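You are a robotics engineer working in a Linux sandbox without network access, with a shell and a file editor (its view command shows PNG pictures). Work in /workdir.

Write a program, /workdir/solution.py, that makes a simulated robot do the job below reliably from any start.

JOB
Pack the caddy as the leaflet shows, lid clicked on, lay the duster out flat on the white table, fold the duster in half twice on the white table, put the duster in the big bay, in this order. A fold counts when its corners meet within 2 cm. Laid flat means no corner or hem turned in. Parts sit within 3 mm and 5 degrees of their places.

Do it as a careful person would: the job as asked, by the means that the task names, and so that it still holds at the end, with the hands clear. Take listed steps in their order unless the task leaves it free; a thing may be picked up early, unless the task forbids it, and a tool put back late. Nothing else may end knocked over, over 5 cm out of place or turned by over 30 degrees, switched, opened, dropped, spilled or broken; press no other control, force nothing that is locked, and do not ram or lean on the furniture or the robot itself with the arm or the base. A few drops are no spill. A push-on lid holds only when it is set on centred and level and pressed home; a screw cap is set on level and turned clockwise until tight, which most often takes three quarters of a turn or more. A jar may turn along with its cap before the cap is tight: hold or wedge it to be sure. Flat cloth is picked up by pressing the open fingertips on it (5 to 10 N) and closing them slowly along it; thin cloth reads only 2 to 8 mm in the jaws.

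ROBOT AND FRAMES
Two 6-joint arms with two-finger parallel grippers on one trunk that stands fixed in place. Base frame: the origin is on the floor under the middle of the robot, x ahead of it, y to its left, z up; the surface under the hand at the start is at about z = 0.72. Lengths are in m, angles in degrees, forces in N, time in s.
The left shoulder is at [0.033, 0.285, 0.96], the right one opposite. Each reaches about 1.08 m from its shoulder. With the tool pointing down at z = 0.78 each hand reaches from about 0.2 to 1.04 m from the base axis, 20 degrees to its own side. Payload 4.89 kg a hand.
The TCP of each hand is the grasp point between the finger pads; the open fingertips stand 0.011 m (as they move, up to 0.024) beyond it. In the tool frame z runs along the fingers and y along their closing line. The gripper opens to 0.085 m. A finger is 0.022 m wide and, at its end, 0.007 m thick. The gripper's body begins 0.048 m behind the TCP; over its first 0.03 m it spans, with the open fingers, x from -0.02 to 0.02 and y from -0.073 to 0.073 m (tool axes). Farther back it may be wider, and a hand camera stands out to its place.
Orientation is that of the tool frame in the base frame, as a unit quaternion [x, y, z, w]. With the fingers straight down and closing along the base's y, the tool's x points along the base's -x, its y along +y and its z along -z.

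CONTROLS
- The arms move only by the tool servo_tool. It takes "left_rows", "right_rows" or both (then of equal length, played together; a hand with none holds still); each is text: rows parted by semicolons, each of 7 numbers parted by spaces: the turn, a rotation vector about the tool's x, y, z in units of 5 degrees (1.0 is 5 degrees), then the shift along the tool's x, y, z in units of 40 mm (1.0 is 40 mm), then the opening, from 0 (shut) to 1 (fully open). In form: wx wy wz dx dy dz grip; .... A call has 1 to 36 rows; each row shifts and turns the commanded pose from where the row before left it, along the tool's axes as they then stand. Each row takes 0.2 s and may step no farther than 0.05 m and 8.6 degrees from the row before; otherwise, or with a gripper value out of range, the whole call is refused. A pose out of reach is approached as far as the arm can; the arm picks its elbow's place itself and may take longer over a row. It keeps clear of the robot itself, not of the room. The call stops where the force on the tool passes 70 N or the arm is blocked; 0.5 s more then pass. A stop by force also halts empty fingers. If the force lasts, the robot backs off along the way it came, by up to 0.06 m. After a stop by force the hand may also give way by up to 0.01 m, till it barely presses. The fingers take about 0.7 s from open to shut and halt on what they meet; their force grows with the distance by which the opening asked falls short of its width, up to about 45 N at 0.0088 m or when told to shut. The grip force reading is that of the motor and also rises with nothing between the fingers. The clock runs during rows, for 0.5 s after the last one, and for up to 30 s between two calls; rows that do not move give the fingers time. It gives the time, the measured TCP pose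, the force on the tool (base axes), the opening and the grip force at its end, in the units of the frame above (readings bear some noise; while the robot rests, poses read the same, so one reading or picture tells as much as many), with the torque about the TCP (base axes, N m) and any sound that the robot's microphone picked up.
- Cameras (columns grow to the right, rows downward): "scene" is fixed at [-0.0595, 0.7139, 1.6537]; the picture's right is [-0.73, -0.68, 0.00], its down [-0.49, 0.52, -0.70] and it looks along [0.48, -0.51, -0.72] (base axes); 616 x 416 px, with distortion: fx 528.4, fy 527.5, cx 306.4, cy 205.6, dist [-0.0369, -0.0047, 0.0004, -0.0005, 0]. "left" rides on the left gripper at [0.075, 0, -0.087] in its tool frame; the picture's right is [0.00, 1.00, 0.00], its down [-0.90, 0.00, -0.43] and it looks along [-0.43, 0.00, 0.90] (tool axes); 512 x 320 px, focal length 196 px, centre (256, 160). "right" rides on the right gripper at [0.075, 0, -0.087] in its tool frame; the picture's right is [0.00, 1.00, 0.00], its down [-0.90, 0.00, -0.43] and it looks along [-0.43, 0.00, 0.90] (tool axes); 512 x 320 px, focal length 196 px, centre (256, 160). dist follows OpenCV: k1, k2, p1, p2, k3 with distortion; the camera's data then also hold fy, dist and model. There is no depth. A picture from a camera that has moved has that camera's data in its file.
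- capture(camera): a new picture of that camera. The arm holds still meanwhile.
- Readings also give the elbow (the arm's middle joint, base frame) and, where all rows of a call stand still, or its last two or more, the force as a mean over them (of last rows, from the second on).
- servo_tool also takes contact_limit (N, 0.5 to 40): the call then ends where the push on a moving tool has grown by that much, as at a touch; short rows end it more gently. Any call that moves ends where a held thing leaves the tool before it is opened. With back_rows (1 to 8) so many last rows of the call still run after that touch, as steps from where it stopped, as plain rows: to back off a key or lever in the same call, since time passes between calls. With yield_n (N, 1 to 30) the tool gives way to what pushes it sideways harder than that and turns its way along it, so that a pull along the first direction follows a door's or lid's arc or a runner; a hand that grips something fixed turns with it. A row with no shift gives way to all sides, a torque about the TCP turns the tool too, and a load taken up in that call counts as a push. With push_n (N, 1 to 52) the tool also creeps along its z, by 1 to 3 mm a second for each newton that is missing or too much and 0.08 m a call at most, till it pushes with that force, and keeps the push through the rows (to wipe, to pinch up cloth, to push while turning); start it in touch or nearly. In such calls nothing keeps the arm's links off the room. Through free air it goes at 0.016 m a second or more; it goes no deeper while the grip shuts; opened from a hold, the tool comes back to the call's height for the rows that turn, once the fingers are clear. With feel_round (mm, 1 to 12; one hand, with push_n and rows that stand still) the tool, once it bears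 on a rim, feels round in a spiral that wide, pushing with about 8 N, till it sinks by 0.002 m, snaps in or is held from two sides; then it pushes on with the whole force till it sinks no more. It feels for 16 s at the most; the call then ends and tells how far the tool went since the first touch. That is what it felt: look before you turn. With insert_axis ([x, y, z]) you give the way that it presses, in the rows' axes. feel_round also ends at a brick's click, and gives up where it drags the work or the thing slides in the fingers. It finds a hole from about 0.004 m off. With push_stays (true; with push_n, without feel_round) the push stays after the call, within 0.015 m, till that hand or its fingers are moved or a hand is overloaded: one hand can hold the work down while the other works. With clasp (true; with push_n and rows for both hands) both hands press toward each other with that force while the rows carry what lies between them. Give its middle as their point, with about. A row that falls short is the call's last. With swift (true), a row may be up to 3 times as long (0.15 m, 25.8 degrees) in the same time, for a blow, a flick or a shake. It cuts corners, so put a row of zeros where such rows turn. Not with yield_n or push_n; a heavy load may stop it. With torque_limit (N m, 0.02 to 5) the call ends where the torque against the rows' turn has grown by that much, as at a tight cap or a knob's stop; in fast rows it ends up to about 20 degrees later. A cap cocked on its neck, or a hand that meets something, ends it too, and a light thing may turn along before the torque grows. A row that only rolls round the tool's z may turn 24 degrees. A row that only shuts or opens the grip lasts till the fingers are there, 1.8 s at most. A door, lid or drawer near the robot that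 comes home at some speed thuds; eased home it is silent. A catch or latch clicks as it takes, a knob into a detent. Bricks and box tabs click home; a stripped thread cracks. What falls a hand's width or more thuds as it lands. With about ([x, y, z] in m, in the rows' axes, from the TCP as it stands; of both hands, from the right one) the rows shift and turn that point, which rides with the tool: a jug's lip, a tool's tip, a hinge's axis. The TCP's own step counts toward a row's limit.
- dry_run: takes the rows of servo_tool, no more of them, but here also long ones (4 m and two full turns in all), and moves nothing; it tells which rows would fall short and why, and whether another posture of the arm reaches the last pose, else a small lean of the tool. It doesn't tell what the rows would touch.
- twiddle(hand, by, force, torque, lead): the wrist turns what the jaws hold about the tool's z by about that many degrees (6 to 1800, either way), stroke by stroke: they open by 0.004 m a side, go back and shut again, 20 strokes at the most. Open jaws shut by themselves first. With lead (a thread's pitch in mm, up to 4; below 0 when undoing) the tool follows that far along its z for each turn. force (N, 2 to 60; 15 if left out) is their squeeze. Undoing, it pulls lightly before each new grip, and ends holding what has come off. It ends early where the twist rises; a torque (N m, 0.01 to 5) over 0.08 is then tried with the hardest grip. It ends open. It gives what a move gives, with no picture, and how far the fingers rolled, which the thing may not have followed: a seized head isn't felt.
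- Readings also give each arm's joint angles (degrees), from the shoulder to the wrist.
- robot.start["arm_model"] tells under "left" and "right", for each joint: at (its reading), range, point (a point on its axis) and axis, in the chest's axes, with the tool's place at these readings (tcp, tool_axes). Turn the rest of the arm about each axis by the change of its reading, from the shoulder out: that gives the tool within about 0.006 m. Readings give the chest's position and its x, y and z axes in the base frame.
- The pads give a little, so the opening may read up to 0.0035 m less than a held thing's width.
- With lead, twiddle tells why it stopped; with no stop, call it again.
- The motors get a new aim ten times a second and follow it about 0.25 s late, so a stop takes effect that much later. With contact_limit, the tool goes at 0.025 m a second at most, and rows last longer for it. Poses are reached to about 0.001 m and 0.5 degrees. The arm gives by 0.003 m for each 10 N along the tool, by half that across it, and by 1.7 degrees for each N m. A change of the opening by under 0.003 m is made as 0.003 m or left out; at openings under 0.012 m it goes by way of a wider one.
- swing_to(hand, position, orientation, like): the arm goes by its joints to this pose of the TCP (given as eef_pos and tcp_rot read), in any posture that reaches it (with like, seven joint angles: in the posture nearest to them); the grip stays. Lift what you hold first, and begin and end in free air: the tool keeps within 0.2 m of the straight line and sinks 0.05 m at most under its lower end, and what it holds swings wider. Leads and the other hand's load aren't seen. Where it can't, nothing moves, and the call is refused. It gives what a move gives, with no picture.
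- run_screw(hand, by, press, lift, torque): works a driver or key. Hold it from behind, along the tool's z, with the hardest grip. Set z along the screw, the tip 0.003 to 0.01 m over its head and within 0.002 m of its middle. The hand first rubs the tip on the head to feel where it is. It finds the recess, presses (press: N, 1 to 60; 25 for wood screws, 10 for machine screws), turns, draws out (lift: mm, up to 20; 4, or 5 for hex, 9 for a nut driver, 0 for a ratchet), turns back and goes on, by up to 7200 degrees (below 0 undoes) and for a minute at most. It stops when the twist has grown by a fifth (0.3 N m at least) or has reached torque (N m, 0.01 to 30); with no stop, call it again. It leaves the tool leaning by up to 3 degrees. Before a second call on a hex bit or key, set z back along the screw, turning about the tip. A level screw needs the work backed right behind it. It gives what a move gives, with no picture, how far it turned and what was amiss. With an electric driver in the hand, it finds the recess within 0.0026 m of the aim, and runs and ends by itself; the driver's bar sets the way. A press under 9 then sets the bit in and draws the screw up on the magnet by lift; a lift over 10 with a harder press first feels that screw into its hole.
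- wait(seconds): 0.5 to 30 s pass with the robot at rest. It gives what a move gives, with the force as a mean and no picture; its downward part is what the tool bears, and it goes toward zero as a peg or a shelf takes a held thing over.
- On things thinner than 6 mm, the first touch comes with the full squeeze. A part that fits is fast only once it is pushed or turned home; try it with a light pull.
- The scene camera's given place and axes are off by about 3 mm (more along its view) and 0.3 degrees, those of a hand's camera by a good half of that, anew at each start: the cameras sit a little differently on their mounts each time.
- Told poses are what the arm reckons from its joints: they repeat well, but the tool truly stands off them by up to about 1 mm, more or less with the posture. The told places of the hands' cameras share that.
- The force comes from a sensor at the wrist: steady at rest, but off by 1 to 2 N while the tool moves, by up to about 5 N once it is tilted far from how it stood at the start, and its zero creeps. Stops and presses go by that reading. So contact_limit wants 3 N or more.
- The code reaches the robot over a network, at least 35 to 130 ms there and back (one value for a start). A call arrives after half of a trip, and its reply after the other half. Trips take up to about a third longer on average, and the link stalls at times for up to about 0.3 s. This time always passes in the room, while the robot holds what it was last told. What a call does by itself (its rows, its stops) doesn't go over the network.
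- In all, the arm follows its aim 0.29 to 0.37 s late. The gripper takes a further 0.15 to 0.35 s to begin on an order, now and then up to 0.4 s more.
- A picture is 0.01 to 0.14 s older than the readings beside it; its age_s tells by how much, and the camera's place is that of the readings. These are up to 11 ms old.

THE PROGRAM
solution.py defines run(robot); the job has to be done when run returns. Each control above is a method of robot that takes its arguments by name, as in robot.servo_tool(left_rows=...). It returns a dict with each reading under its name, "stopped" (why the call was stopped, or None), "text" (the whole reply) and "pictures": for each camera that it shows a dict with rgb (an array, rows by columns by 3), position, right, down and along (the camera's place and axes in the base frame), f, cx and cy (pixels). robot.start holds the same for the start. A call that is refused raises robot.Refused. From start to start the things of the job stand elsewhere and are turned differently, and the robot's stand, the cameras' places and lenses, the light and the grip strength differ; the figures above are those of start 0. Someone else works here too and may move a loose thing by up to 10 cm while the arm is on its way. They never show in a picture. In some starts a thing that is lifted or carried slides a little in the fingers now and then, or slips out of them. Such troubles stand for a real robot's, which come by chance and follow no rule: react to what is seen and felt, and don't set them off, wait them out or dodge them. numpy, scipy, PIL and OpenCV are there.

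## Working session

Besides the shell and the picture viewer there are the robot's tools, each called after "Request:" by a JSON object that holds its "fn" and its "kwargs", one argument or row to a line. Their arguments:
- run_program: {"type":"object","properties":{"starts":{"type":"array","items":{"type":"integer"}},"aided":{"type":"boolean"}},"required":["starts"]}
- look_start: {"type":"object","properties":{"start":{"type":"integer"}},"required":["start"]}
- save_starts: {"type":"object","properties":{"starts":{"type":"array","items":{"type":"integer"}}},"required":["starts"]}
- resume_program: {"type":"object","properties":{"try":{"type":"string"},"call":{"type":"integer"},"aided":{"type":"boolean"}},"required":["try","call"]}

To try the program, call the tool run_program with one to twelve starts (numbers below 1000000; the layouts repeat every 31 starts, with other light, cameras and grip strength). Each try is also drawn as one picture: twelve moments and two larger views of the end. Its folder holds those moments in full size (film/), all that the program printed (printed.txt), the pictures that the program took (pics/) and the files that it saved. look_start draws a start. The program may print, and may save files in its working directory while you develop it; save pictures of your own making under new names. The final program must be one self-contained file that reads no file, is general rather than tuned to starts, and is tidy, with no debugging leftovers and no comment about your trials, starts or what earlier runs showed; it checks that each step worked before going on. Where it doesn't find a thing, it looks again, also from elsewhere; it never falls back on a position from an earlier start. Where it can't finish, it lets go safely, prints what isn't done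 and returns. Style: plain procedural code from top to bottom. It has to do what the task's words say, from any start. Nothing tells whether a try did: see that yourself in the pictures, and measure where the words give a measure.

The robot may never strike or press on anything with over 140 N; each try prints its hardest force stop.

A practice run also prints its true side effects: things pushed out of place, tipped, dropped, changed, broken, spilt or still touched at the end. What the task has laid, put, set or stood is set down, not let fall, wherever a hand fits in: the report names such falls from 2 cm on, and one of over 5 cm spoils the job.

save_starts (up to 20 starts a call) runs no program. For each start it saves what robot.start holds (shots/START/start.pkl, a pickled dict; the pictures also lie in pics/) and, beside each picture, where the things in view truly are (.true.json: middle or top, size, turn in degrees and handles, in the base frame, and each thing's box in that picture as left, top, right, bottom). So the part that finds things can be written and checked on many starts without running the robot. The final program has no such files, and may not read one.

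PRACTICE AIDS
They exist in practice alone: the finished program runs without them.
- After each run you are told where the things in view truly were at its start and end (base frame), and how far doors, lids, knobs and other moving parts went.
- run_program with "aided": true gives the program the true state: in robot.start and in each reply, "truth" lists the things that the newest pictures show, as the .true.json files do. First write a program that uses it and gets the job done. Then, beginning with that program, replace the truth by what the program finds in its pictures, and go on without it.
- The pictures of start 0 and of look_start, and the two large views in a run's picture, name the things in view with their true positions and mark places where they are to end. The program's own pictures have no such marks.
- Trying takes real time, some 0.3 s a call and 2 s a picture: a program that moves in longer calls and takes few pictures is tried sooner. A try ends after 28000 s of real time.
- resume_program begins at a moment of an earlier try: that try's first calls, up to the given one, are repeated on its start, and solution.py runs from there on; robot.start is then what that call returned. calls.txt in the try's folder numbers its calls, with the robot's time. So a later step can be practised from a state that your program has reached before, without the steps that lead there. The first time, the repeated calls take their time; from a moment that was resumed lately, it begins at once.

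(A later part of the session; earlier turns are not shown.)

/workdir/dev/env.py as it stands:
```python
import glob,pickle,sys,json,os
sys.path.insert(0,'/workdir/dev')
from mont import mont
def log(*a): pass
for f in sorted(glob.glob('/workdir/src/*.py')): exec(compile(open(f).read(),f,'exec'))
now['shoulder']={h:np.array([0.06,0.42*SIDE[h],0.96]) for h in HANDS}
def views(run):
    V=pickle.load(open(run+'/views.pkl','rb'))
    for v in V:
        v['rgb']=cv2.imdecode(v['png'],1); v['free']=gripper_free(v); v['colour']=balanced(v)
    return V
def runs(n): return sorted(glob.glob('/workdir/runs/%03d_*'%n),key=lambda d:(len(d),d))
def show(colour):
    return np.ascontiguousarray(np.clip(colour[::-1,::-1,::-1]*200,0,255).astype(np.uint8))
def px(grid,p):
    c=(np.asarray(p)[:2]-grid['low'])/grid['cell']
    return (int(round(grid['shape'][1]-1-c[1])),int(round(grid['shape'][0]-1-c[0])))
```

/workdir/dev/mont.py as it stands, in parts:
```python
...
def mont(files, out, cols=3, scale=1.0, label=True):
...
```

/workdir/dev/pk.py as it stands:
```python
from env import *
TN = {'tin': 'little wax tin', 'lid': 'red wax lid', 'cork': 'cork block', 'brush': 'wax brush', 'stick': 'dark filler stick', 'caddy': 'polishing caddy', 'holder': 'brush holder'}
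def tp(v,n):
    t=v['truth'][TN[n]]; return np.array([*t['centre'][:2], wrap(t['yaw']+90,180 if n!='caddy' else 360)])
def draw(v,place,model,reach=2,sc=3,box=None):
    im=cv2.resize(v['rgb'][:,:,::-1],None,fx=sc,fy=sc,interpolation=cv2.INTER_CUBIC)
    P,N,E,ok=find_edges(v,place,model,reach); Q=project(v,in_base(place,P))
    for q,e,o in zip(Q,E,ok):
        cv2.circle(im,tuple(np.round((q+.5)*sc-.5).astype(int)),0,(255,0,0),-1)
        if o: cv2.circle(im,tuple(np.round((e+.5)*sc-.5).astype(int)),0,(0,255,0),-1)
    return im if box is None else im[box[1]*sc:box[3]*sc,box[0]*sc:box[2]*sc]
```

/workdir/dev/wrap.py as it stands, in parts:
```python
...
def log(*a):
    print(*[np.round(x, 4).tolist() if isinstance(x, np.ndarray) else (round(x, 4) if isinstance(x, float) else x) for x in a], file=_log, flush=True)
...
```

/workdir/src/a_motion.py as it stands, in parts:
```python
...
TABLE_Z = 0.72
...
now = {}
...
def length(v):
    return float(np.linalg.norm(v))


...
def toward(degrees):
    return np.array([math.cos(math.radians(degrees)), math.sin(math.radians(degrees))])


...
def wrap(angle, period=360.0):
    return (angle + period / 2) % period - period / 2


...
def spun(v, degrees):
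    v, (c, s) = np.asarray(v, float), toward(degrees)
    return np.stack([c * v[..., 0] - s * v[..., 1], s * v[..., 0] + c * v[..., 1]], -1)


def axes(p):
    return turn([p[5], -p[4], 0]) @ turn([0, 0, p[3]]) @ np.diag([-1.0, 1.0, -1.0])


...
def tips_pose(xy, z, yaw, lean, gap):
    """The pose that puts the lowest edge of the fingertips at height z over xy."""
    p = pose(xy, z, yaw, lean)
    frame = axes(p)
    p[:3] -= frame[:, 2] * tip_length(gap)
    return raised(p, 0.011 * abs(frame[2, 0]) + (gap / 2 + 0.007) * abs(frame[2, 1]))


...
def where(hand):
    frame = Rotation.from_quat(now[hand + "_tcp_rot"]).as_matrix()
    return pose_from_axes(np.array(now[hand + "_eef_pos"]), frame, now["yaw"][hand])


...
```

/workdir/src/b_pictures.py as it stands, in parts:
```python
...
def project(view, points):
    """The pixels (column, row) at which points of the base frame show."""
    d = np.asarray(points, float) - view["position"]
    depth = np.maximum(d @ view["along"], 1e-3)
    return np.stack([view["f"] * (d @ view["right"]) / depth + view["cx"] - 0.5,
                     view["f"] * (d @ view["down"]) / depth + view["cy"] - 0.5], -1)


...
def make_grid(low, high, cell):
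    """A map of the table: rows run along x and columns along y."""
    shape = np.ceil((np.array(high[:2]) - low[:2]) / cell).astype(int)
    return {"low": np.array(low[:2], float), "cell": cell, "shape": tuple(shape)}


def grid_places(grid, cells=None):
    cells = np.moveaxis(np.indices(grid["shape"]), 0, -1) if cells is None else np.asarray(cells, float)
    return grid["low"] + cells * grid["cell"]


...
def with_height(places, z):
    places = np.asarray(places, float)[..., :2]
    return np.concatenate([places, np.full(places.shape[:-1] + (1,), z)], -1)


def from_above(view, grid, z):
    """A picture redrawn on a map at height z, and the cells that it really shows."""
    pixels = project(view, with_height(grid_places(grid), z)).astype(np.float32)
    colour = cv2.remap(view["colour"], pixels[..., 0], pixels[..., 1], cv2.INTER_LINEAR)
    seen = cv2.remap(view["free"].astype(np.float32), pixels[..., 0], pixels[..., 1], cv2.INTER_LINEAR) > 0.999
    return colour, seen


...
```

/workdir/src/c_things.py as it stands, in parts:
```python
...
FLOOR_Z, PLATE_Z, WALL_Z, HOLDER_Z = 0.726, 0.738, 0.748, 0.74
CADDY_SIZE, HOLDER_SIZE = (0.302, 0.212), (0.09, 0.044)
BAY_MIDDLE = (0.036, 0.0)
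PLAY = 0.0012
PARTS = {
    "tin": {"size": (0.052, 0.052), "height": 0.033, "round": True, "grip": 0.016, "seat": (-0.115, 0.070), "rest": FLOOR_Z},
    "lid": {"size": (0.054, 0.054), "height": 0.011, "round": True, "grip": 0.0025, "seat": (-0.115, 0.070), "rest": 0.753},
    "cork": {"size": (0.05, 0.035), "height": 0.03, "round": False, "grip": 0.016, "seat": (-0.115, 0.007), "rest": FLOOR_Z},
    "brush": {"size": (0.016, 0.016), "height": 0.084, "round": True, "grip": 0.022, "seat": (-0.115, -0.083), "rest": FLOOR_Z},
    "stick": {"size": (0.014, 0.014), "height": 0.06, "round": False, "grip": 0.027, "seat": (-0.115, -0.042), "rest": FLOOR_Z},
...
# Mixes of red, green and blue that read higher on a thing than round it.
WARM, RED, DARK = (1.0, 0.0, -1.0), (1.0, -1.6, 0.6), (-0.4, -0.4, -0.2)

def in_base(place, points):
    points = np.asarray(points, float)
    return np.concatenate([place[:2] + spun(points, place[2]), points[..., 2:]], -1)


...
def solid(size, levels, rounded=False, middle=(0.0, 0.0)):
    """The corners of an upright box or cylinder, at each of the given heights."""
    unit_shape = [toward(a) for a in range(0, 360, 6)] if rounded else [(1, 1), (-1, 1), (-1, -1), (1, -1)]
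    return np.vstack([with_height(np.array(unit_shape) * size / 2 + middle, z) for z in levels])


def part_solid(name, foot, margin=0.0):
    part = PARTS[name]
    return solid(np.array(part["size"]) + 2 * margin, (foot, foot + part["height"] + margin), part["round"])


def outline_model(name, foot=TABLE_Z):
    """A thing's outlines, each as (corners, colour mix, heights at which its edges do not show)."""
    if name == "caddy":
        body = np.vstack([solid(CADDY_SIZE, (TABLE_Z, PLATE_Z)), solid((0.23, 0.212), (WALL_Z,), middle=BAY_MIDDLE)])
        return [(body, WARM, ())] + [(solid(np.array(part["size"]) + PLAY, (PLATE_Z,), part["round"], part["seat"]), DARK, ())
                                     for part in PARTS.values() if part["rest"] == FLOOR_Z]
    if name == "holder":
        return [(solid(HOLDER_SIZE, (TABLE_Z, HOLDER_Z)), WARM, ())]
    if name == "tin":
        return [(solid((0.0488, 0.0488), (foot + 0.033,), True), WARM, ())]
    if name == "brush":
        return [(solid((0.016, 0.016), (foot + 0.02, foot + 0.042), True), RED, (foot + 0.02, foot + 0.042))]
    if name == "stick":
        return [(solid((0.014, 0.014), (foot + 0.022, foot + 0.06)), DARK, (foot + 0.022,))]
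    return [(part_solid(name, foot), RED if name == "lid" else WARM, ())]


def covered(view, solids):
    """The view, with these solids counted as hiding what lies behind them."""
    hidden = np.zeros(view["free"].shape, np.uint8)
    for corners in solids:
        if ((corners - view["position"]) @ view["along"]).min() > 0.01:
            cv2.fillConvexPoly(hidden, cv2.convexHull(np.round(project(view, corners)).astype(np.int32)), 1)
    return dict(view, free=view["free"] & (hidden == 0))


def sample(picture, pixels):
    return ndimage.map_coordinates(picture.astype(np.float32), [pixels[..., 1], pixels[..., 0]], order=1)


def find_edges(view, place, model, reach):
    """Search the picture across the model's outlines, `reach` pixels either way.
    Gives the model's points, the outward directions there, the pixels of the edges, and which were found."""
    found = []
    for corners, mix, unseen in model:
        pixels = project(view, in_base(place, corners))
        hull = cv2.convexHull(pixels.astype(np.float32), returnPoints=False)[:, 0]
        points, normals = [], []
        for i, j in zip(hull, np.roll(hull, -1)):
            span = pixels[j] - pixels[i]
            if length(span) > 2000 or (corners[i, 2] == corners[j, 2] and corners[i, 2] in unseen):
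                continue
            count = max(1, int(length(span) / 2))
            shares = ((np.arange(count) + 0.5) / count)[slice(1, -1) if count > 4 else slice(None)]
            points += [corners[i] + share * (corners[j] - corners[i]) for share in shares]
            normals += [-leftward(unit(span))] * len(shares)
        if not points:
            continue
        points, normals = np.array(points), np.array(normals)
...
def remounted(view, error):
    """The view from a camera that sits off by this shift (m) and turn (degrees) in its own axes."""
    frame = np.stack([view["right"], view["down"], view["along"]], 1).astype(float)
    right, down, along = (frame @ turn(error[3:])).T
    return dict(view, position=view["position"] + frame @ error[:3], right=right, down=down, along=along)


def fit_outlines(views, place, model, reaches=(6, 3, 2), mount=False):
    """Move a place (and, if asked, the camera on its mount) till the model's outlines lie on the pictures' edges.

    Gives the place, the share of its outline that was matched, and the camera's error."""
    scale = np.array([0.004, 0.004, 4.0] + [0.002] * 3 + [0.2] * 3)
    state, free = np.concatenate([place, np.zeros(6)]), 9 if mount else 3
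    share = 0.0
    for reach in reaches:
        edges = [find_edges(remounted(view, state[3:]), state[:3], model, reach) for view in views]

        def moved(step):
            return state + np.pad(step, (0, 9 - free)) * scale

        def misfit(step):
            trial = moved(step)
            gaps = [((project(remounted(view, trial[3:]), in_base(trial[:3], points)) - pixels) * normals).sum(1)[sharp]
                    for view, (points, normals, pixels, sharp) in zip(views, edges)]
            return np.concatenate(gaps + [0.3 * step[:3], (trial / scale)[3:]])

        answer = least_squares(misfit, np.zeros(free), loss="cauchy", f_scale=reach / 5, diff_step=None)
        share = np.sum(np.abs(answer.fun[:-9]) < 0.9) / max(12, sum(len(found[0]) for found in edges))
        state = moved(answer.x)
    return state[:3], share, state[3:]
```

View /workdir/view/a.png

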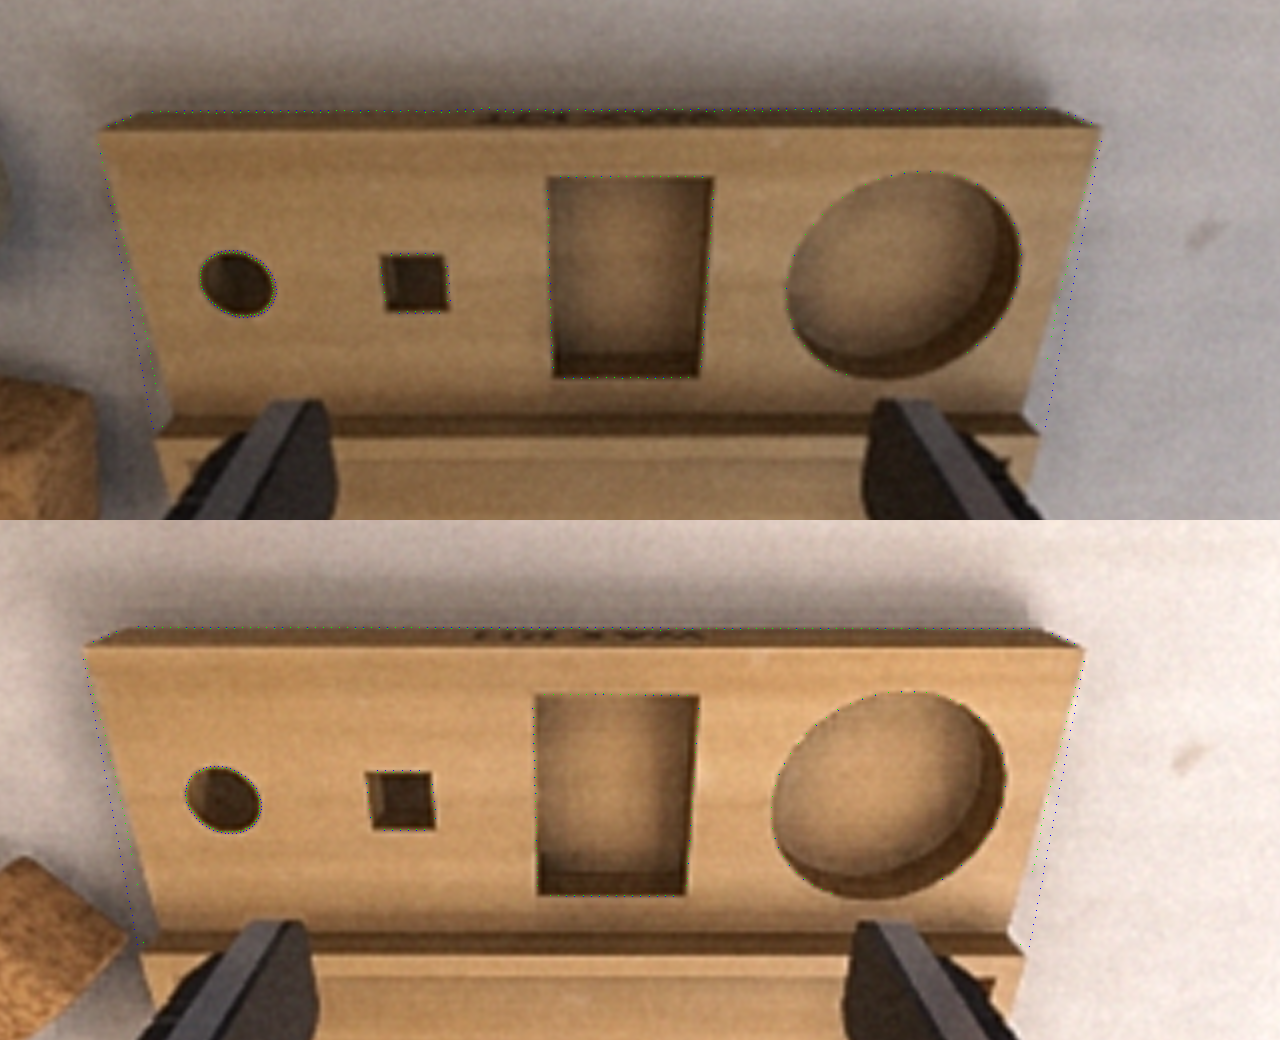

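```bash
cd /workdir && python3 - <<'E'
s=open('src/c_things.py').read()
i=s.index('def outline_model'); j=s.index('def covered')
s=s[:i]+'''def outline_model(name, foot=TABLE_Z):
    """A thing's outlines, each as (corners, colour mix, the faces that are no part of it as (axis, value))."""
    if name == "caddy":
        joint = BAY_MIDDLE[0] - 0.115
        blocks = [solid((0.072, CADDY_SIZE[1]), (TABLE_Z, PLATE_Z), middle=(joint - 0.036, 0.0)),
                  solid((0.23, CADDY_SIZE[1]), (TABLE_Z, WALL_Z), middle=BAY_MIDDLE)]
        pockets = [solid(np.array(part["size"]) + PLAY, (PLATE_Z,), part["round"], part["seat"])
                   for part in PARTS.values() if part["rest"] == FLOOR_Z]
        return [(block, WARM, [(0, joint)]) for block in blocks] + [(pocket, DARK, []) for pocket in pockets]
    if name == "holder":
        return [(solid(HOLDER_SIZE, (TABLE_Z, HOLDER_Z)), WARM, [])]
    if name == "tin":
        return [(solid((0.0488, 0.0488), (foot + 0.033,), True), WARM, [])]
    if name == "brush":
        return [(solid((0.016, 0.016), (foot + 0.02, foot + 0.042), True), RED, [(2, foot + 0.02), (2, foot + 0.042)])]
    if name == "stick":
        return [(solid((0.014, 0.014), (foot + 0.022, foot + 0.06)), DARK, [(2, foot + 0.022)])]
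    return [(part_solid(name, foot), RED if name == "lid" else WARM, [])]


'''+s[j:]
s=s.replace("(corners[i, 2] == corners[j, 2] and corners[i, 2] in unseen)","any(np.allclose(corners[[i, j], axis], value) for axis, value in unseen)")
open('src/c_things.py','w').write(s)
E
cat > dev/t.py <<'E'
from pk import *
np.set_printoptions(suppress=True,linewidth=200)
ims=[]
for d in runs(11)[1:]:
    V=views(d); C=[v for v in V if v['tag']=='caddy']
    M=outline_model('caddy')
    pl,sh,err=fit_outlines(C,tp(C[0],'caddy'),M,mount=True)
    f=lambda a:(a*[1e3,1e3,1]).round(1).tolist()
    print(d[-7:],f(pl-tp(C[0],'caddy')),round(sh,2),(err*[1e3,1e3,1e3,1,1,1]).round(2))
    V=[remounted(v,err) for v in V]
    print('   single',[f(fit_outlines([v],pl,M)[0]-pl) for v in V if v['tag'] in('caddy','seated tin','held tin')])
    o=[]
    for n in PARTS:
        W=[v for v in V if v['tag']==n]
        if not W: continue
        m=outline_model(n,0.725 if n in('brush','stick') else TABLE_Z); t=tp(W[1],n)
        for U in ([W[1:],W] if n!='brush' else [W]):
            p,s,_=fit_outlines(U,t,m); o.append('%s %s %.2f'%(n,f(p-t),s))
    print('   ',' '.join(o))
    for n in ('tin','lid','cork'):
        for v in V:
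            if v['tag']=='held '+n:
                P=v['pose']; foot=tips_pose([0,0],0,P[3],P[4:],PARTS[n]['size'][1]); g={'tin':.015,'lid':.0025,'cork':.014}[n]
                if length(P[4:])>3: continue
                p,s,_=fit_outlines([v],np.array([*P[:2],0]),outline_model(n,P[2]-foot[2]-g)); print('    held',n,f(p-[*P[:2],0]),round(s,2),end='')
    print()
E
python3 dev/t.py;  grep -A3 "contact_limit" runs/011_start24/log.txt | sed -n 6,8p | cut -c1-200
```

```text
_start3 [-0.2, -1.2, 0.1] 1.0 [-2.46 -0.83 -4.64 -0.24 -0.02 -0.04]
   single [[0.3, -0.2, 0.0], [-0.0, 0.1, 0.0], [-0.1, -0.0, -0.0], [-0.1, -0.1, -0.0], [0.1, 0.2, -0.0], [0.4, 0.3, -0.0]]
    tin [0.6, -1.6, -13.1] 1.00 tin [0.1, -1.2, 49.8] 0.97 lid [-0.3, -1.2, 16.0] 1.00 lid [-0.1, -1.4, 15.9] 1.00
    held tin [0.4, -1.4, 14.6] 1.0    held lid [-0.7, -1.4, -39.4] 1.0
_start6 [-0.4, 0.9, -0.1] 1.0 [ 0.84 -0.34 -4.22  0.12 -0.16 -0.02]
   single [[0.2, 0.1, 0.0], [0.0, 0.0, 0.0], [-0.1, -0.1, 0.0], [-0.1, 0.1, -0.0], [-0.2, 0.4, 0.0], [0.2, 0.1, 0.0]]
    tin [-0.5, 0.8, -13.4] 1.00 tin [-0.6, 1.0, 14.8] 1.00 lid [-0.8, 1.3, -15.8] 0.99 lid [-0.7, 1.4, 47.1] 0.99 cork [0.5, 0.3, 0.3] 0.64 cork [0.3, 0.8, 0.4] 0.54 brush [-0.3, 2.0, 3.2] 0.88 stick [-1.2, 1.2, -2.2] 1.00 stick [-0.8, 1.1, -4.1] 1.00
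    held tin [-1.4, 1.1, -16.7] 1.0    held cork [0.8, 1.5, 2.0] 0.57
start17 [-0.8, 1.1, 0.1] 1.0 [-3.61 -0.81 -3.08 -0.02  0.01 -0.24]
   single [[0.3, -0.0, 0.0], [-0.1, 0.0, 0.0], [-0.2, -0.1, -0.0], [0.1, 0.0, 0.0], [0.4, 0.2, 0.0], [0.3, 0.1, 0.0]]
    tin [-0.4, 1.1, -14.2] 1.00 tin [-0.7, 1.3, 15.1] 1.00 lid [-1.3, 0.9, 15.4] 0.97 lid [-1.2, 1.0, 15.4] 0.98 cork [-0.3, 0.9, 0.7] 0.60 cork [-0.3, 1.0, 0.8] 0.49 brush [-1.3, 1.8, -0.7] 1.00 stick [-1.7, 1.1, 0.7] 1.00 stick [-1.7, 1.0, -1.1] 0.90
    held tin [-1.4, 0.8, 54.9] 1.0    held lid [-0.8, 1.2, -11.4] 1.0
start20 [0.6, -0.1, -0.2] 1.0 [-0.57 -0.69 -1.39  0.09  0.06  0.01]
   single [[0.1, -0.2, -0.1], [-0.0, 0.0, 0.0], [-0.2, 0.0, -0.0], [0.2, -0.0, -0.0], [0.2, 0.1, -0.0], [-0.1, -0.1, -0.0]]
    tin [1.2, 0.3, -14.6] 1.00 tin [1.2, 0.4, 47.5] 1.00 lid [-0.5, -0.6, -15.4] 1.00 lid [-0.4, -0.7, -15.1] 1.00
    held tin [0.0, 0.0, 0.0] 0.0    held lid [-0.2, 1.6, 14.6] 1.0
start24 [1.9, -2.1, -0.1] 1.0 [-0.57  0.56  0.3  -0.1   0.07  0.01]
   single [[0.2, -0.1, -0.0], [0.0, 0.0, 0.0], [-0.1, -0.1, 0.0], [-0.0, 0.0, -0.0], [0.0, 0.5, 0.0], [0.1, 0.3, -0.0]]
    tin [1.5, -2.3, -12.7] 1.00 tin [1.3, -2.0, 16.8] 0.98 lid [0.9, -1.3, -16.0] 1.00 lid [1.1, -1.4, 16.1] 1.00
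    held tin [0.7, -0.5, 48.3] 1.0    held lid [0.9, -1.0, -13.0] 1.0
start29 [-0.3, 0.2, -0.3] 1.0 [ 0.11 -0.52  1.55  0.04 -0.07 -0.02]
   single [[-0.0, -0.0, -0.0], [0.1, 0.0, 0.0], [-0.0, -0.0, -0.0], [-0.0, 0.0, -0.0], [-0.4, 0.2, 0.0], [-0.2, 0.3, 0.1]]
    tin [0.5, 1.0, -12.5] 1.00 tin [0.2, 1.1, -14.8] 1.00 lid [-0.3, 0.7, -15.6] 0.98 lid [-0.2, 0.7, -14.9] 0.98 cork [0.1, 1.6, 0.0] 0.55 cork [-0.2, 0.8, 0.3] 0.49 brush [-0.4, 0.7, -0.0] 0.94 stick [-1.2, 1.0, -0.3] 1.00 stick [-0.9, 1.0, -2.3] 1.00
    held tin [-0.9, 1.0, 18.2] 1.0    held lid [0.7, 1.2, -14.8] 1.0    held cork [0.1, -0.4, -2.0] 0.48
start41 [0.2, -1.0, 0.1] 1.0 [ 0.64  1.55  1.2  -0.09 -0.06 -0.01]
   single [[0.1, 0.2, 0.0], [-0.0, 0.0, 0.0], [-0.1, -0.1, -0.0], [0.0, 0.1, -0.0], [0.5, -0.1, 0.0], [0.0, -0.2, 0.1]]
    tin [0.2, -1.1, -12.0] 1.00 tin [-0.3, -0.9, -16.0] 0.95 lid [0.4, -0.4, -15.2] 0.98 lid [0.5, -0.4, -15.0] 0.99 cork [0.1, 0.2, -0.1] 0.53 cork [-0.4, -0.2, -0.1] 0.48 brush [1.0, -0.1, -1.1] 1.00 stick [0.2, -0.3, -0.1] 1.00 stick [0.2, -0.3, -1.1] 1.00
    held tin [-0.2, -0.9, -17.4] 1.0    held lid [1.4, -0.8, 10.9] 1.0    held cork [2.0, -1.2, 0.3] 0.52
#32 49.0  {'contact_limit': 5}  L1[0.5935 0.2794 0.7616|-0.3 0.3 0.1] F[-0.4, 0.2, 0.5] w0.0504 stopped in row 1 (left hand): the force on the tool changed by as much as was asked; the commanded pose 
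DEPTH tin 0.0009
#33 50.4 set_jaws   L1[0.5935 0.2794 0.7616|-0.3 0.3 0.1] F[-0.4, 0.2, 0.1] w0.0592
```

```bash
cd /workdir && cat > dev/t.py <<'E'
from pk import *
np.set_printoptions(suppress=True,linewidth=200)
ims=[]
import collections
R=collections.defaultdict(list)
for d in runs(11)[1:]:
    V=views(d); C=[v for v in V if v['tag']=='caddy']
    pl,sh,err=fit_outlines(C,tp(C[0],'caddy'),outline_model('caddy'),mount=True)
    V=[remounted(v,err) for v in V]
    for n in list(PARTS)+['holder']:
        W=[v for v in V if v['tag']==(n if n!='holder' else 'stick')]
        if not W: continue
        m=outline_model(n,0.725 if n in('brush','stick') else TABLE_Z); t=tp(W[1],n)
        p,s,_=fit_outlines(W,t,m); rows=[];rhs=[]
        for v in W:
            P,N,E,ok=find_edges(v,p,m,2); P,N,E=P[ok],N[ok],E[ok]; c=m[0][0].mean(0); h=np.ptp(m[0][0],axis=0)+[0,0,1]
            f=lambda P:((project(v,in_base(p,P))-E)*N).sum(1)
            rows.append(np.stack([f(P+d)-f(P) for d in ([1e-3,0,0],[0,1e-3,0],[0,0,1e-3],(P-c)/h*[1e-3,0,0],(P-c)/h*[0,1e-3,0])],1)); rhs.append(f(P))
        A=np.vstack(rows);b=np.concatenate(rhs)
        R[n].append(least_squares(lambda x:np.r_[A@x+b,0.05*x],np.zeros(5),loss='cauchy',f_scale=0.3).x[2:].round(1).tolist())
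        if d[-2:] in('29','41') and n in('cork','stick','brush'): ims.append(draw(W[1],p,m,box=(206,110,306,220),sc=4))
    if d[-2:] in('29','41'): ims.append(cv2.resize([v for v in V if v['tag']=='held cork'][0]['rgb'][130:240,206:306,::-1],None,fx=4,fy=4,interpolation=cv2.INTER_CUBIC))
for n in R: print(n,R[n])
mont(ims,'/workdir/view/a.png',4,1.0)
E
python3 dev/t.py
```

```text
tin [[1.0, -2.2, -2.1], [0.2, -1.7, -1.7], [0.5, -1.9, -1.8], [-0.1, -1.9, -1.5], [0.2, -2.0, -2.2], [0.3, -1.9, -1.6], [0.6, -1.5, -1.7]]
lid [[-0.6, -1.8, -1.5], [-0.3, -1.6, -1.8], [0.2, -1.8, -1.8], [-0.5, -1.4, -1.6], [-0.7, -1.5, -1.5], [-0.2, -1.5, -1.6], [-0.3, -1.6, -1.5]]
cork [[-0.2, -2.1, -1.3], [-0.1, -2.7, -1.5], [-0.5, -1.8, -1.2], [0.6, -2.2, -1.2]]
brush [[0.0, -0.4, 0.1], [0.0, -0.5, -0.2], [-0.0, -0.2, -0.4], [-0.0, -0.6, 0.2]]
stick [[-0.1, -0.7, -0.3], [0.6, -0.7, -0.3], [-0.5, -0.5, -0.1], [0.2, -0.7, -0.4]]
holder [[0.5, -0.4, -0.2], [0.7, -0.4, -0.0], [-0.2, 0.0, 0.0], [0.4, -0.1, -0.1]]
```

View /workdir/view/a.png

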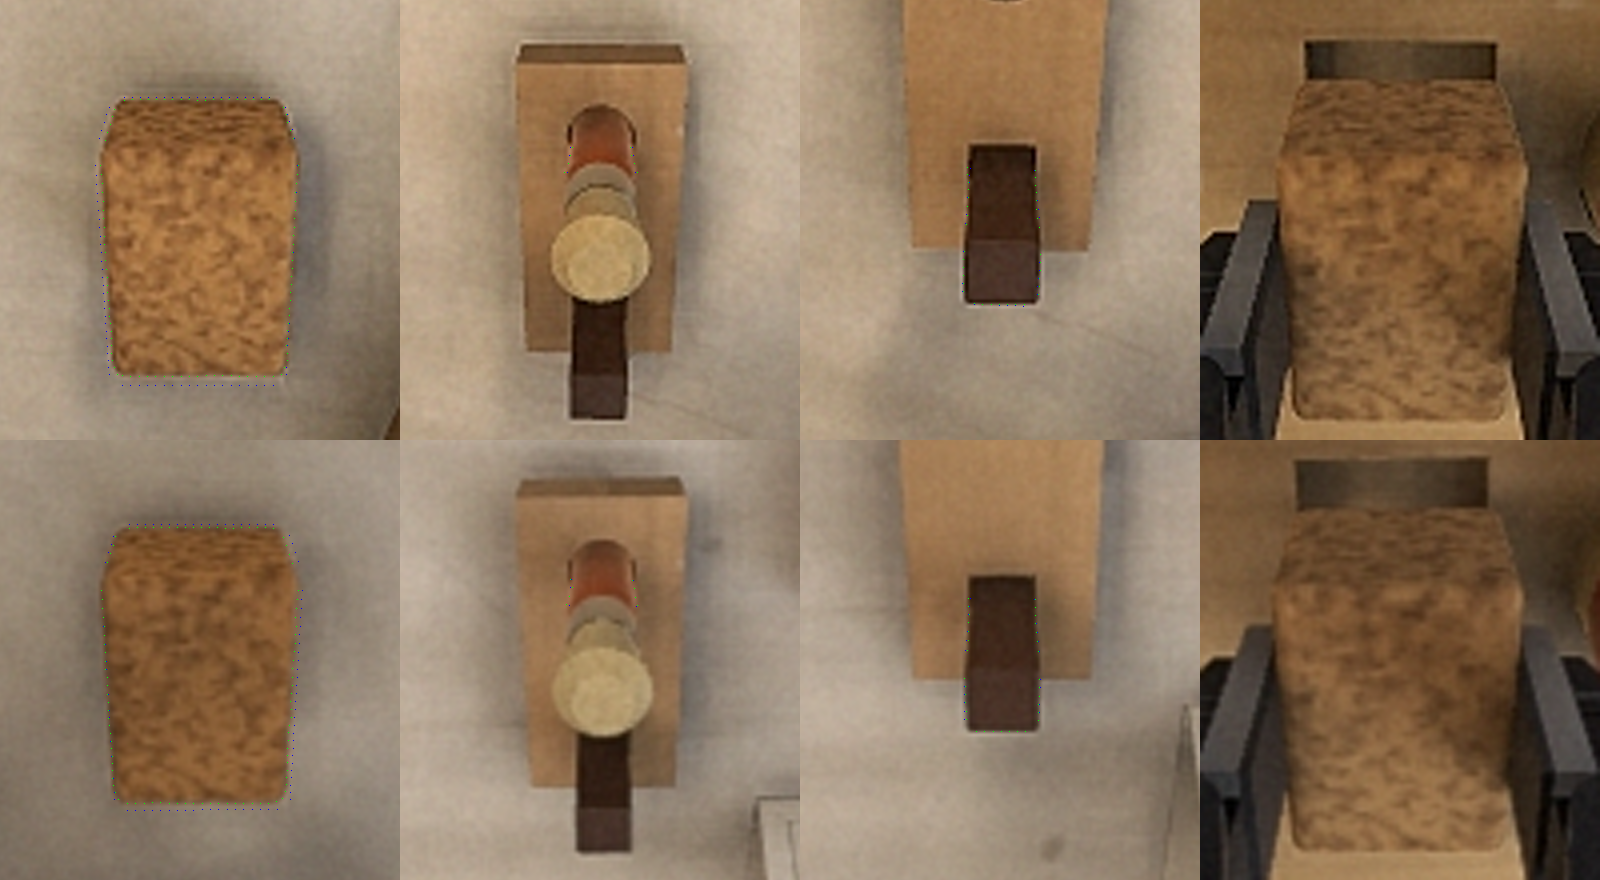

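```bash
cd /workdir && python3 - <<'E'
s=open('src/c_things.py').read()
s=s.replace("solid((0.0488, 0.0488), (foot + 0.033,), True)","solid((0.047, 0.047), (foot + 0.0332,), True)")
s=s.replace('''    return [(part_solid(name, foot), RED if name == "lid" else WARM, [])]
''','''    if name == "lid":
        return [(solid((0.0525, 0.0525), (foot, foot + 0.0107), True), RED, [])]
    bevelled = [solid((0.0475, 0.032), (foot, foot + 0.03)), solid((0.0495, 0.034), (foot + 0.001, foot + 0.029))]
    return [(np.vstack(bevelled), WARM, [])]
''')
s=s.replace("solid((0.014, 0.014), (foot + 0.022, foot + 0.06))","solid((0.0136, 0.0136), (foot + 0.022, foot + 0.06))")
open('src/c_things.py','w').write(s)
E
cat > dev/t.py <<'E'
from pk import *
np.set_printoptions(suppress=True,linewidth=200)
def mirror(v,r0,r1):
    g=(v['rgb'].astype(float).max(2)[r0:r1]<75).astype(np.float32); g=cv2.GaussianBlur(g,(0,0),0.7); x=np.arange(150,362.); best=[]
    cs=np.arange(248,263,0.1)
    e=[np.mean((np.stack([np.interp(c+x-256,np.arange(512),r) for r in g])-np.stack([np.interp(c-x+256,np.arange(512),r) for r in g]))**2) for c in cs]
    return round(cs[np.argmin(e)],1)
for d in runs(11)[1:]:
    V=views(d); C=[v for v in V if v['tag']=='caddy']
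    pl,sh,err=fit_outlines(C,tp(C[0],'caddy'),outline_model('caddy'),mount=True)
    V=[remounted(v,err) for v in V]
    o=[]
    for v in V:
        if v['tag'] in('held tin','seated tin','held lid','held brush'):
            P=v['pose']; o.append((v['tag'],float(mirror(v,205,235)),round(float(project(v,P[:3]+axes(P)@[0.011,0,0.0])[0]),1)))
    print(d[-7:],o)
    o=[];f=lambda a:(a*[1e3,1e3,1]).round(1).tolist()
    for n in ('tin','lid','cork','stick'):
        W=[v for v in V if v['tag']==n]
        if not W: continue
        m=outline_model(n,0.725 if n in('brush','stick') else TABLE_Z); t=tp(W[1],n)
        a,s,_=fit_outlines(W[1:],t,m); b,s2,_=fit_outlines(W,t,m); o.append('%s %s %.2f %.2f'%(n,f(a-b)[:2],s,s2))
    print('    ',*o)
E
python3 dev/t.py
```

```text
_start3 [('held tin', 259.6, 262.5), ('seated tin', 259.8, 262.1), ('held lid', 259.7, 262.8)]
     tin [0.4, -0.2] 1.00 1.00 lid [-0.1, 0.1] 0.97 0.98
_start6 [('held tin', 253.8, 252.4), ('seated tin', 253.8, 252.7), ('held lid', 253.6, 252.2), ('held brush', 254.3, 252.0)]
     tin [-0.0, -0.1] 1.00 1.00 lid [-0.1, 0.0] 0.97 0.98 cork [0.6, -0.6] 0.81 0.90 stick [-0.4, -0.0] 1.00 1.00
start17 [('held tin', 261.3, 260.2), ('seated tin', 261.4, 260.0), ('held lid', 261.4, 259.8), ('held brush', 262.2, 260.1)]
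     tin [0.1, -0.1] 1.00 1.00 lid [0.0, -0.1] 0.95 0.97 cork [-0.1, -0.0] 0.81 0.79 stick [0.0, -0.0] 1.00 0.89
start20 [('held tin', 255.6, 253.9), ('seated tin', 255.8, 254.0), ('held lid', 255.7, 253.7)]
     tin [-0.1, -0.0] 1.00 1.00 lid [-0.1, 0.1] 0.94 0.97
start24 [('held tin', 255.8, 257.4), ('seated tin', 255.8, 257.7), ('held lid', 256.1, 257.8)]
     tin [0.1, -0.2] 1.00 1.00 lid [-0.1, 0.1] 1.00 0.98
start29 [('held tin', 255.3, 253.7), ('seated tin', 255.4, 253.9), ('held lid', 255.4, 253.6), ('held brush', 255.6, 254.1)]
     tin [0.2, 0.0] 1.00 1.00 lid [-0.1, -0.0] 0.95 0.94 cork [0.4, -0.0] 0.80 0.96 stick [-0.3, 0.1] 1.00 1.00
start41 [('held tin', 254.6, 256.5), ('seated tin', 255.3, 256.5), ('held lid', 254.8, 256.3), ('held brush', 255.1, 256.4)]
     tin [0.4, -0.0] 1.00 1.00 lid [-0.0, 0.0] 0.97 0.95 cork [0.3, 0.4] 1.00 0.97 stick [-0.0, 0.0] 1.00 1.00
```

```bash
cd /workdir && python3 - <<'E'
s=open('src/c_things.py').read()
s=s.replace("WARM, RED, DARK = (1.0, 0.0, -1.0), (1.0, -1.6, 0.6), (-0.4, -0.4, -0.2)",
"""WARM, RED, DARK, BROWN = (1.0, 0.0, -1.0), (1.0, -1.6, 0.6), (-0.4, -0.4, -0.2), (0.4, -0.2, -0.8)

# For each thing's top: its size, its height, and the ranges of its colour's depth and hue.
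TOPS = {
    "caddy": (CADDY_SIZE, PLATE_Z, (0.1, 0.5), (0.24, 0.65)),
    "holder": (HOLDER_SIZE, HOLDER_Z, (0.12, 0.4), (0.33, 0.75)),
    "cork": ((0.048, 0.033), 0.75, (0.24, 0.55), (0.34, 0.62)),
    "tin": ((0.046, 0.046), 0.753, (0.3, 0.7), (0.16, 0.4)),
    "lid": ((0.052, 0.052), 0.731, (0.12, 1.0), (0.78, 1.6)),
}""")
s=s.replace("return [(np.vstack(bevelled), WARM, [])]","return [(np.vstack(bevelled), BROWN, [])]")
i=s.index('def fit_outlines')
s=s[:i]+'''def fit_outlines(views, place, model, reaches=(6, 3, 2), also=()):
    """Move a place till the model's outlines lie on the pictures' edges, and give what was found.

    `also` may free the thing's "rise" and the camera's error on its "mount". "match" is the share of edges met."""
    scale = np.array([0.004, 0.004, 4.0, 0.004] + [0.002] * 3 + [0.2] * 3)
    loose = np.array([True] * 3 + ["rise" in also] + ["mount" in also] * 6)
    state = np.concatenate([place, np.zeros(7)])
    for reach in reaches:
        lifted = [(corners + [0, 0, state[3]], mix, [(axis, value + state[3] * (axis == 2)) for axis, value in unseen])
                  for corners, mix, unseen in model]
        edges = [find_edges(remounted(view, state[4:]), state[:3], lifted, reach) for view in views]

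        def moved(step):
            trial = state.copy()
            trial[loose] += step * scale[loose]
            return trial

        def misfit(step):
            trial = moved(step)
            rise = [0, 0, trial[3] - state[3]]
            gaps = [((project(remounted(view, trial[4:]), in_base(trial[:3], points + rise)) - pixels) * normals).sum(1)[sharp]
                    for view, (points, normals, pixels, sharp) in zip(views, edges)]
            return np.concatenate(gaps + [0.3 * ((trial - state) / scale)[:4], (trial / scale)[4:]])

        answer = least_squares(misfit, np.zeros(loose.sum()), loss="cauchy", f_scale=reach / 5)
        state = moved(answer.x)
    match = np.sum(np.abs(answer.fun[:-10]) < 0.9) / max(12, sum(len(found[0]) for found in edges))
    return {"place": state[:3], "rise": state[3], "mount": state[4:], "match": match}


def depth_and_hue(colour):
    """How strong a warm colour is (0 on the table), and its hue from yellow (0) to red (1)."""
    red, green, blue = np.moveaxis(colour, -1, 0)
    return (red - blue) / (red + blue + 0.05), (red - green) / np.maximum(red - blue, 0.02)


def between(values, limits):
    return np.clip(0.5 + np.minimum(values - limits[0], limits[1] - values) / 0.06, 0, 1)


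def find_top(views, name, low, high):
    """The place within a box where a thing's top shows with clear table round it, and how well (up to 1)."""
    size, z, depths, hues = TOPS[name]
    cell, rim = (0.004, 0.016) if name == "caddy" else (0.002, 0.01)
    grid = make_grid(np.array(low) - size[0], np.array(high) + size[0], cell)
    like, count, clutter = np.zeros((3,) + grid["shape"], np.float32)
    clutter += 1
    for view in views:
        colour, seen = from_above(view, grid, z)
        depth, hue = depth_and_hue(colour)
        like += seen * between(depth, depths) * between(hue, hues)
        count += seen
        clutter = np.where(seen, np.minimum(clutter, 1 - between(depth, (-0.2, 0.11))), clutter)
    like, clutter = np.where(count > 0, like / np.maximum(count, 1), 0.25), np.where(count > 0, clutter, 0.25)
    reach = int((length(size) / 2 + 2 * rim) / cell)
    offsets = (np.moveaxis(np.indices((2 * reach + 1,) * 2), 0, -1) - reach) * cell
    places = grid_places(grid)
    within = ((places >= low) & (places <= high)).all(-1)
    best = (np.zeros(3), -1.0)
    for angle in [0] if size[0] == size[1] else range(-90, 90, 5 if name == "caddy" else 10):
        local = spun(offsets, -angle)
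        beyond = np.linalg.norm(local, axis=-1) - size[0] / 2 if size[0] == size[1] else (np.abs(local) - np.array(size) / 2).max(-1)
        inner, outer = np.float32(beyond < 0), np.float32((beyond > 2 * cell) & (beyond < 2 * cell + rim))
        score = (cv2.filter2D(like, -1, inner / inner.sum()) - cv2.filter2D(clutter, -1, outer / outer.sum())) * within
        if score.max() > best[1]:
            best = (np.append(places[np.unravel_index(score.argmax(), score.shape)], angle), float(score.max()))
    return best


def find_caddy(views):
    place, score = find_top(views, "caddy", (0.25, -0.2), (1.0, 0.7))
    fits = [fit_outlines(views, place + [0, 0, half_turn], outline_model("caddy"), (4, 2)) for half_turn in (0, 180)]
    best = max(fits, key=lambda fit: fit["match"])
    return np.append(best["place"][:2], wrap(best["place"][2])) if score > 0.55 and best["match"] > 0.5 else None


def standing_solid(name, margin=0.0):
    """The corners of a thing where it is known to stand."""
    if name in PARTS:
        corners = part_solid(name, now["feet"][name], margin)
    else:
        size, top = (CADDY_SIZE, WALL_Z) if name == "caddy" else (HOLDER_SIZE, HOLDER_Z)
        corners = solid(np.array(size) + 2 * margin, (TABLE_Z, top))
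    return in_base(now["places"][name], corners)


def find_loose(views, name, low, high):
    """Where a loose thing stands within a box, or None."""
    others = [other for other in ("caddy", "holder") if other in now["places"] and other != name and name in ("cork", "holder")]
    clear = [covered(view, [standing_solid(other, 0.002) for other in others]) for view in views]
    place, score = find_top(clear, name, low, high)
    log("FIND", name, place, score)  # dev
    return place if score > 0.5 else None


def fill_holder(views, holder):
    """Note the holder's place, and those of the brush and the stick that it holds: the stick is the dark one."""
    ends = [in_base(holder, [way * 0.025, 0.0]) for way in (1, -1)]
    if "stick" in now["places"]:
        first = toward(now["places"]["holder"][2]) @ toward(holder[2]) > 0
    else:
        shades = [np.median([sample(view["colour"][..., 1], project(view, with_height([end], z)))[0] / max(1e-3, shown)
                             for view in views for z in (0.765, 0.775, 0.782)
                             for shown in sample(view["free"], project(view, with_height([end], z))) if shown > 0.99] or [1.0])
                  for end in ends]
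        first = shades[0] < shades[1]
    holder = now["places"]["holder"] = holder + [0, 0, 0 if first else 180]
    for name, end in zip(("stick", "brush"), ends if first else ends[::-1]):
        if name in now["in holder"]:
            now["places"][name], now["feet"][name] = np.append(end, holder[2]), 0.725
'''
s=s.replace("[0] / max(1e-3, shown)\n","[0]\n")
open('src/c_things.py','w').write(s)
E
cat > dev/t.py <<'E'
from pk import *
import time
np.set_printoptions(suppress=True,linewidth=200)
f=lambda a:[round(a[0]*1e3),round(a[1]*1e3),round(wrap(a[2],180))]
for d in runs(11):
    V=views(d); S=V[:3]; t=time.time(); now['places']={}; now['feet']={}; now['in holder']={'brush','stick'}
    c=now['places']['caddy']=find_caddy(S[:2]); o=['caddy',f(c-tp(S[2],'caddy')),round(c[2])]
    for n in ('holder','cork','tin','lid'):
        cl=[covered(v,[standing_solid(k,0.002) for k in ('caddy','holder') if k in now['places'] and n in('cork','holder')]) for v in S]
        p,s=find_top(cl,n,c[:2]+[-0.2,-0.48],c[:2]+[0.36,-0.11]); o+=[n,f(p-tp(S[2],n)),round(s,2)]
        if n=='holder':
            fill_holder(S,fit_outlines(S,p,outline_model(n),(3,2))['place']); o+=['stick',f(now['places']['stick']-tp(S[2],'stick'))]
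    print(d[-7:],*o,round(time.time()-t,1))
    o=[]
    for v in V[7:]:
        n=v['tag']; n='holder' if n in('brush','stick') else n
        if n in TOPS:
            t=tp(v,n); cl=[covered(v,[standing_solid(k,0.002) for k in ('caddy','holder') if k!=n and n in('cork','holder')])]
            p,s=find_top(cl,n,t[:2]-0.14,t[:2]+0.14); r=fit_outlines([v],p,outline_model(n)); o+=[n,f(p-t)[:2],round(s,2),f(r['place']-t)[:2],round(r['match'],2)]
    print('    ',*o)
E
python3 dev/t.py
```

```text
_start0 caddy [0, 0, 0] 0 holder [-2, 1, 0] 0.86 stick [0, 2, 1] cork [0, 0, 6] 0.85 tin [0, 0, -30] 0.89 lid [1, 2, 83] 0.9 1.1
     tin [-4, -2] 0.83 [-2, -1] 1.0 tin [-2, 0] 0.94 [-2, 0] 1.0 lid [-2, -4] 0.87 [-1, -1] 1.0 lid [-2, 0] 0.91 [-1, -1] 0.97
_start3 caddy [-1, -3, 0] 0 holder [-5, -1, -4] 0.78 stick [-1, 1, 0] cork [2, -6, -7] 0.84 tin [-2, -1, -2] 0.84 lid [-2, -1, 42] 0.86 1.0
     tin [-4, -4] 0.72 [-2, 0] 1.0 tin [0, 0] 0.86 [0, 1] 1.0 lid [-4, -4] 0.83 [-2, 0] 1.0 lid [-2, 2] 0.9 [0, 1] 1.0
_start6 caddy [2, 1, 0] 0 holder [0, 2, 0] 0.84 stick [2, 2, 0] cork [-1, 0, 1] 0.86 tin [0, 2, -3] 0.91 lid [-2, 5, -89] 0.93 1.0
     tin [0, 0] 0.87 [0, 1] 1.0 tin [0, 0] 0.95 [0, 0] 1.0 lid [0, 0] 0.9 [0, 2] 1.0 lid [-2, 0] 0.91 [0, 1] 0.97 cork [-4, 0] 0.94 [0, 2] 0.63 cork [-4, 4] 0.95 [-1, 1] 0.72 holder [0, 0] 0.83 [1, 3] 0.67 holder [-2, 0] 0.73 [1, 1] 0.89 holder [2, 0] 0.92 [2, 3] 0.59 holder [2, 2] 0.88 [2, 1] 0.86
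start17 caddy [1, 4, 0] 0 holder [-4, 2, -3] 0.8 stick [0, 6, 1] cork [-7, 5, -1] 0.88 tin [1, 4, -70] 0.88 lid [-1, 5, 77] 0.92 1.0
     tin [-4, 2] 0.8 [-3, 3] 1.0 tin [0, 4] 0.95 [0, 5] 1.0 lid [-6, 0] 0.87 [-4, 3] 1.0 lid [-2, 4] 0.93 [-1, 4] 0.97 cork [-10, 4] 0.94 [-3, 6] 0.51 cork [-4, 8] 0.86 [0, 4] 0.73 holder [-6, 0] 0.79 [-4, 4] 0.73 holder [-4, 4] 0.68 [0, 5] 0.85 holder [-4, 0] 0.9 [-3, 4] 0.78 holder [0, 4] 0.89 [0, 5] 0.87
start20 caddy [2, 2, 0] 0 holder [-1, -1, 0] 0.88 stick [1, 1, 0] cork [-7, -2, -2] 0.88 tin [0, 1, 19] 0.82 lid [-2, 1, -50] 0.93 1.0
     tin [-46, -134] 0.56 [-49, -138] 0.27 tin [2, 0] 0.91 [2, 1] 1.0 lid [-2, -2] 0.91 [0, 0] 0.97 lid [0, 0] 0.91 [1, 0] 0.94
start24 caddy [1, -3, 0] 0 holder [-2, -2, 1] 0.93 stick [1, -3, 0] cork [-4, -2, 2] 0.88 tin [1, -3, 5] 0.86 lid [-1, -1, 88] 0.89 1.0
     tin [-2, -6] 0.57 [0, -3] 1.0 tin [0, -2] 0.97 [0, -2] 1.0 lid [-2, -4] 0.85 [0, -2] 0.95 lid [-2, -2] 0.9 [0, -1] 1.0
start29 caddy [1, 2, 0] 0 holder [-1, 3, 4] 0.84 stick [0, 2, -1] cork [-2, 0, -3] 0.9 tin [1, 2, -33] 0.93 lid [2, 0, -62] 0.9 1.0
     tin [0, 2] 0.9 [0, 2] 1.0 tin [0, 0] 0.96 [1, 1] 0.73 lid [-2, -2] 0.87 [1, 2] 0.85 lid [0, 0] 0.92 [1, 1] 0.94 cork [-2, -2] 0.93 [-1, 2] 0.97 cork [-4, 0] 0.94 [0, 1] 0.81 holder [0, 0] 0.8 [0, 2] 0.84 holder [-2, 0] 0.68 [0, 1] 0.95 holder [0, 0] 0.9 [-1, 2] 0.9 holder [0, 2] 0.86 [0, 2] 0.95
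start41 caddy [-3, 0, 0] 0 holder [-4, -2, -1] 0.87 stick [-2, 0, 1] cork [-5, 1, 2] 0.96 tin [-3, -2, -31] 0.89 lid [-2, -1, 17] 0.9 1.0
     tin [-2, -4] 0.73 [-1, -3] 1.0 tin [-2, -2] 0.99 [-2, -1] 1.0 lid [-2, -6] 0.83 [0, -2] 0.95 lid [-2, 0] 0.91 [-1, -1] 0.95 cork [4, -6] 0.98 [1, -3] 0.97 cork [-4, -8] 0.95 [-1, -3] 0.96 holder [-2, -6] 0.83 [0, -3] 0.83 holder [-4, -2] 0.74 [-1, -1] 0.95 holder [0, -6] 0.96 [0, -3] 0.92 holder [-2, -2] 0.94 [-2, -1] 0.94
```

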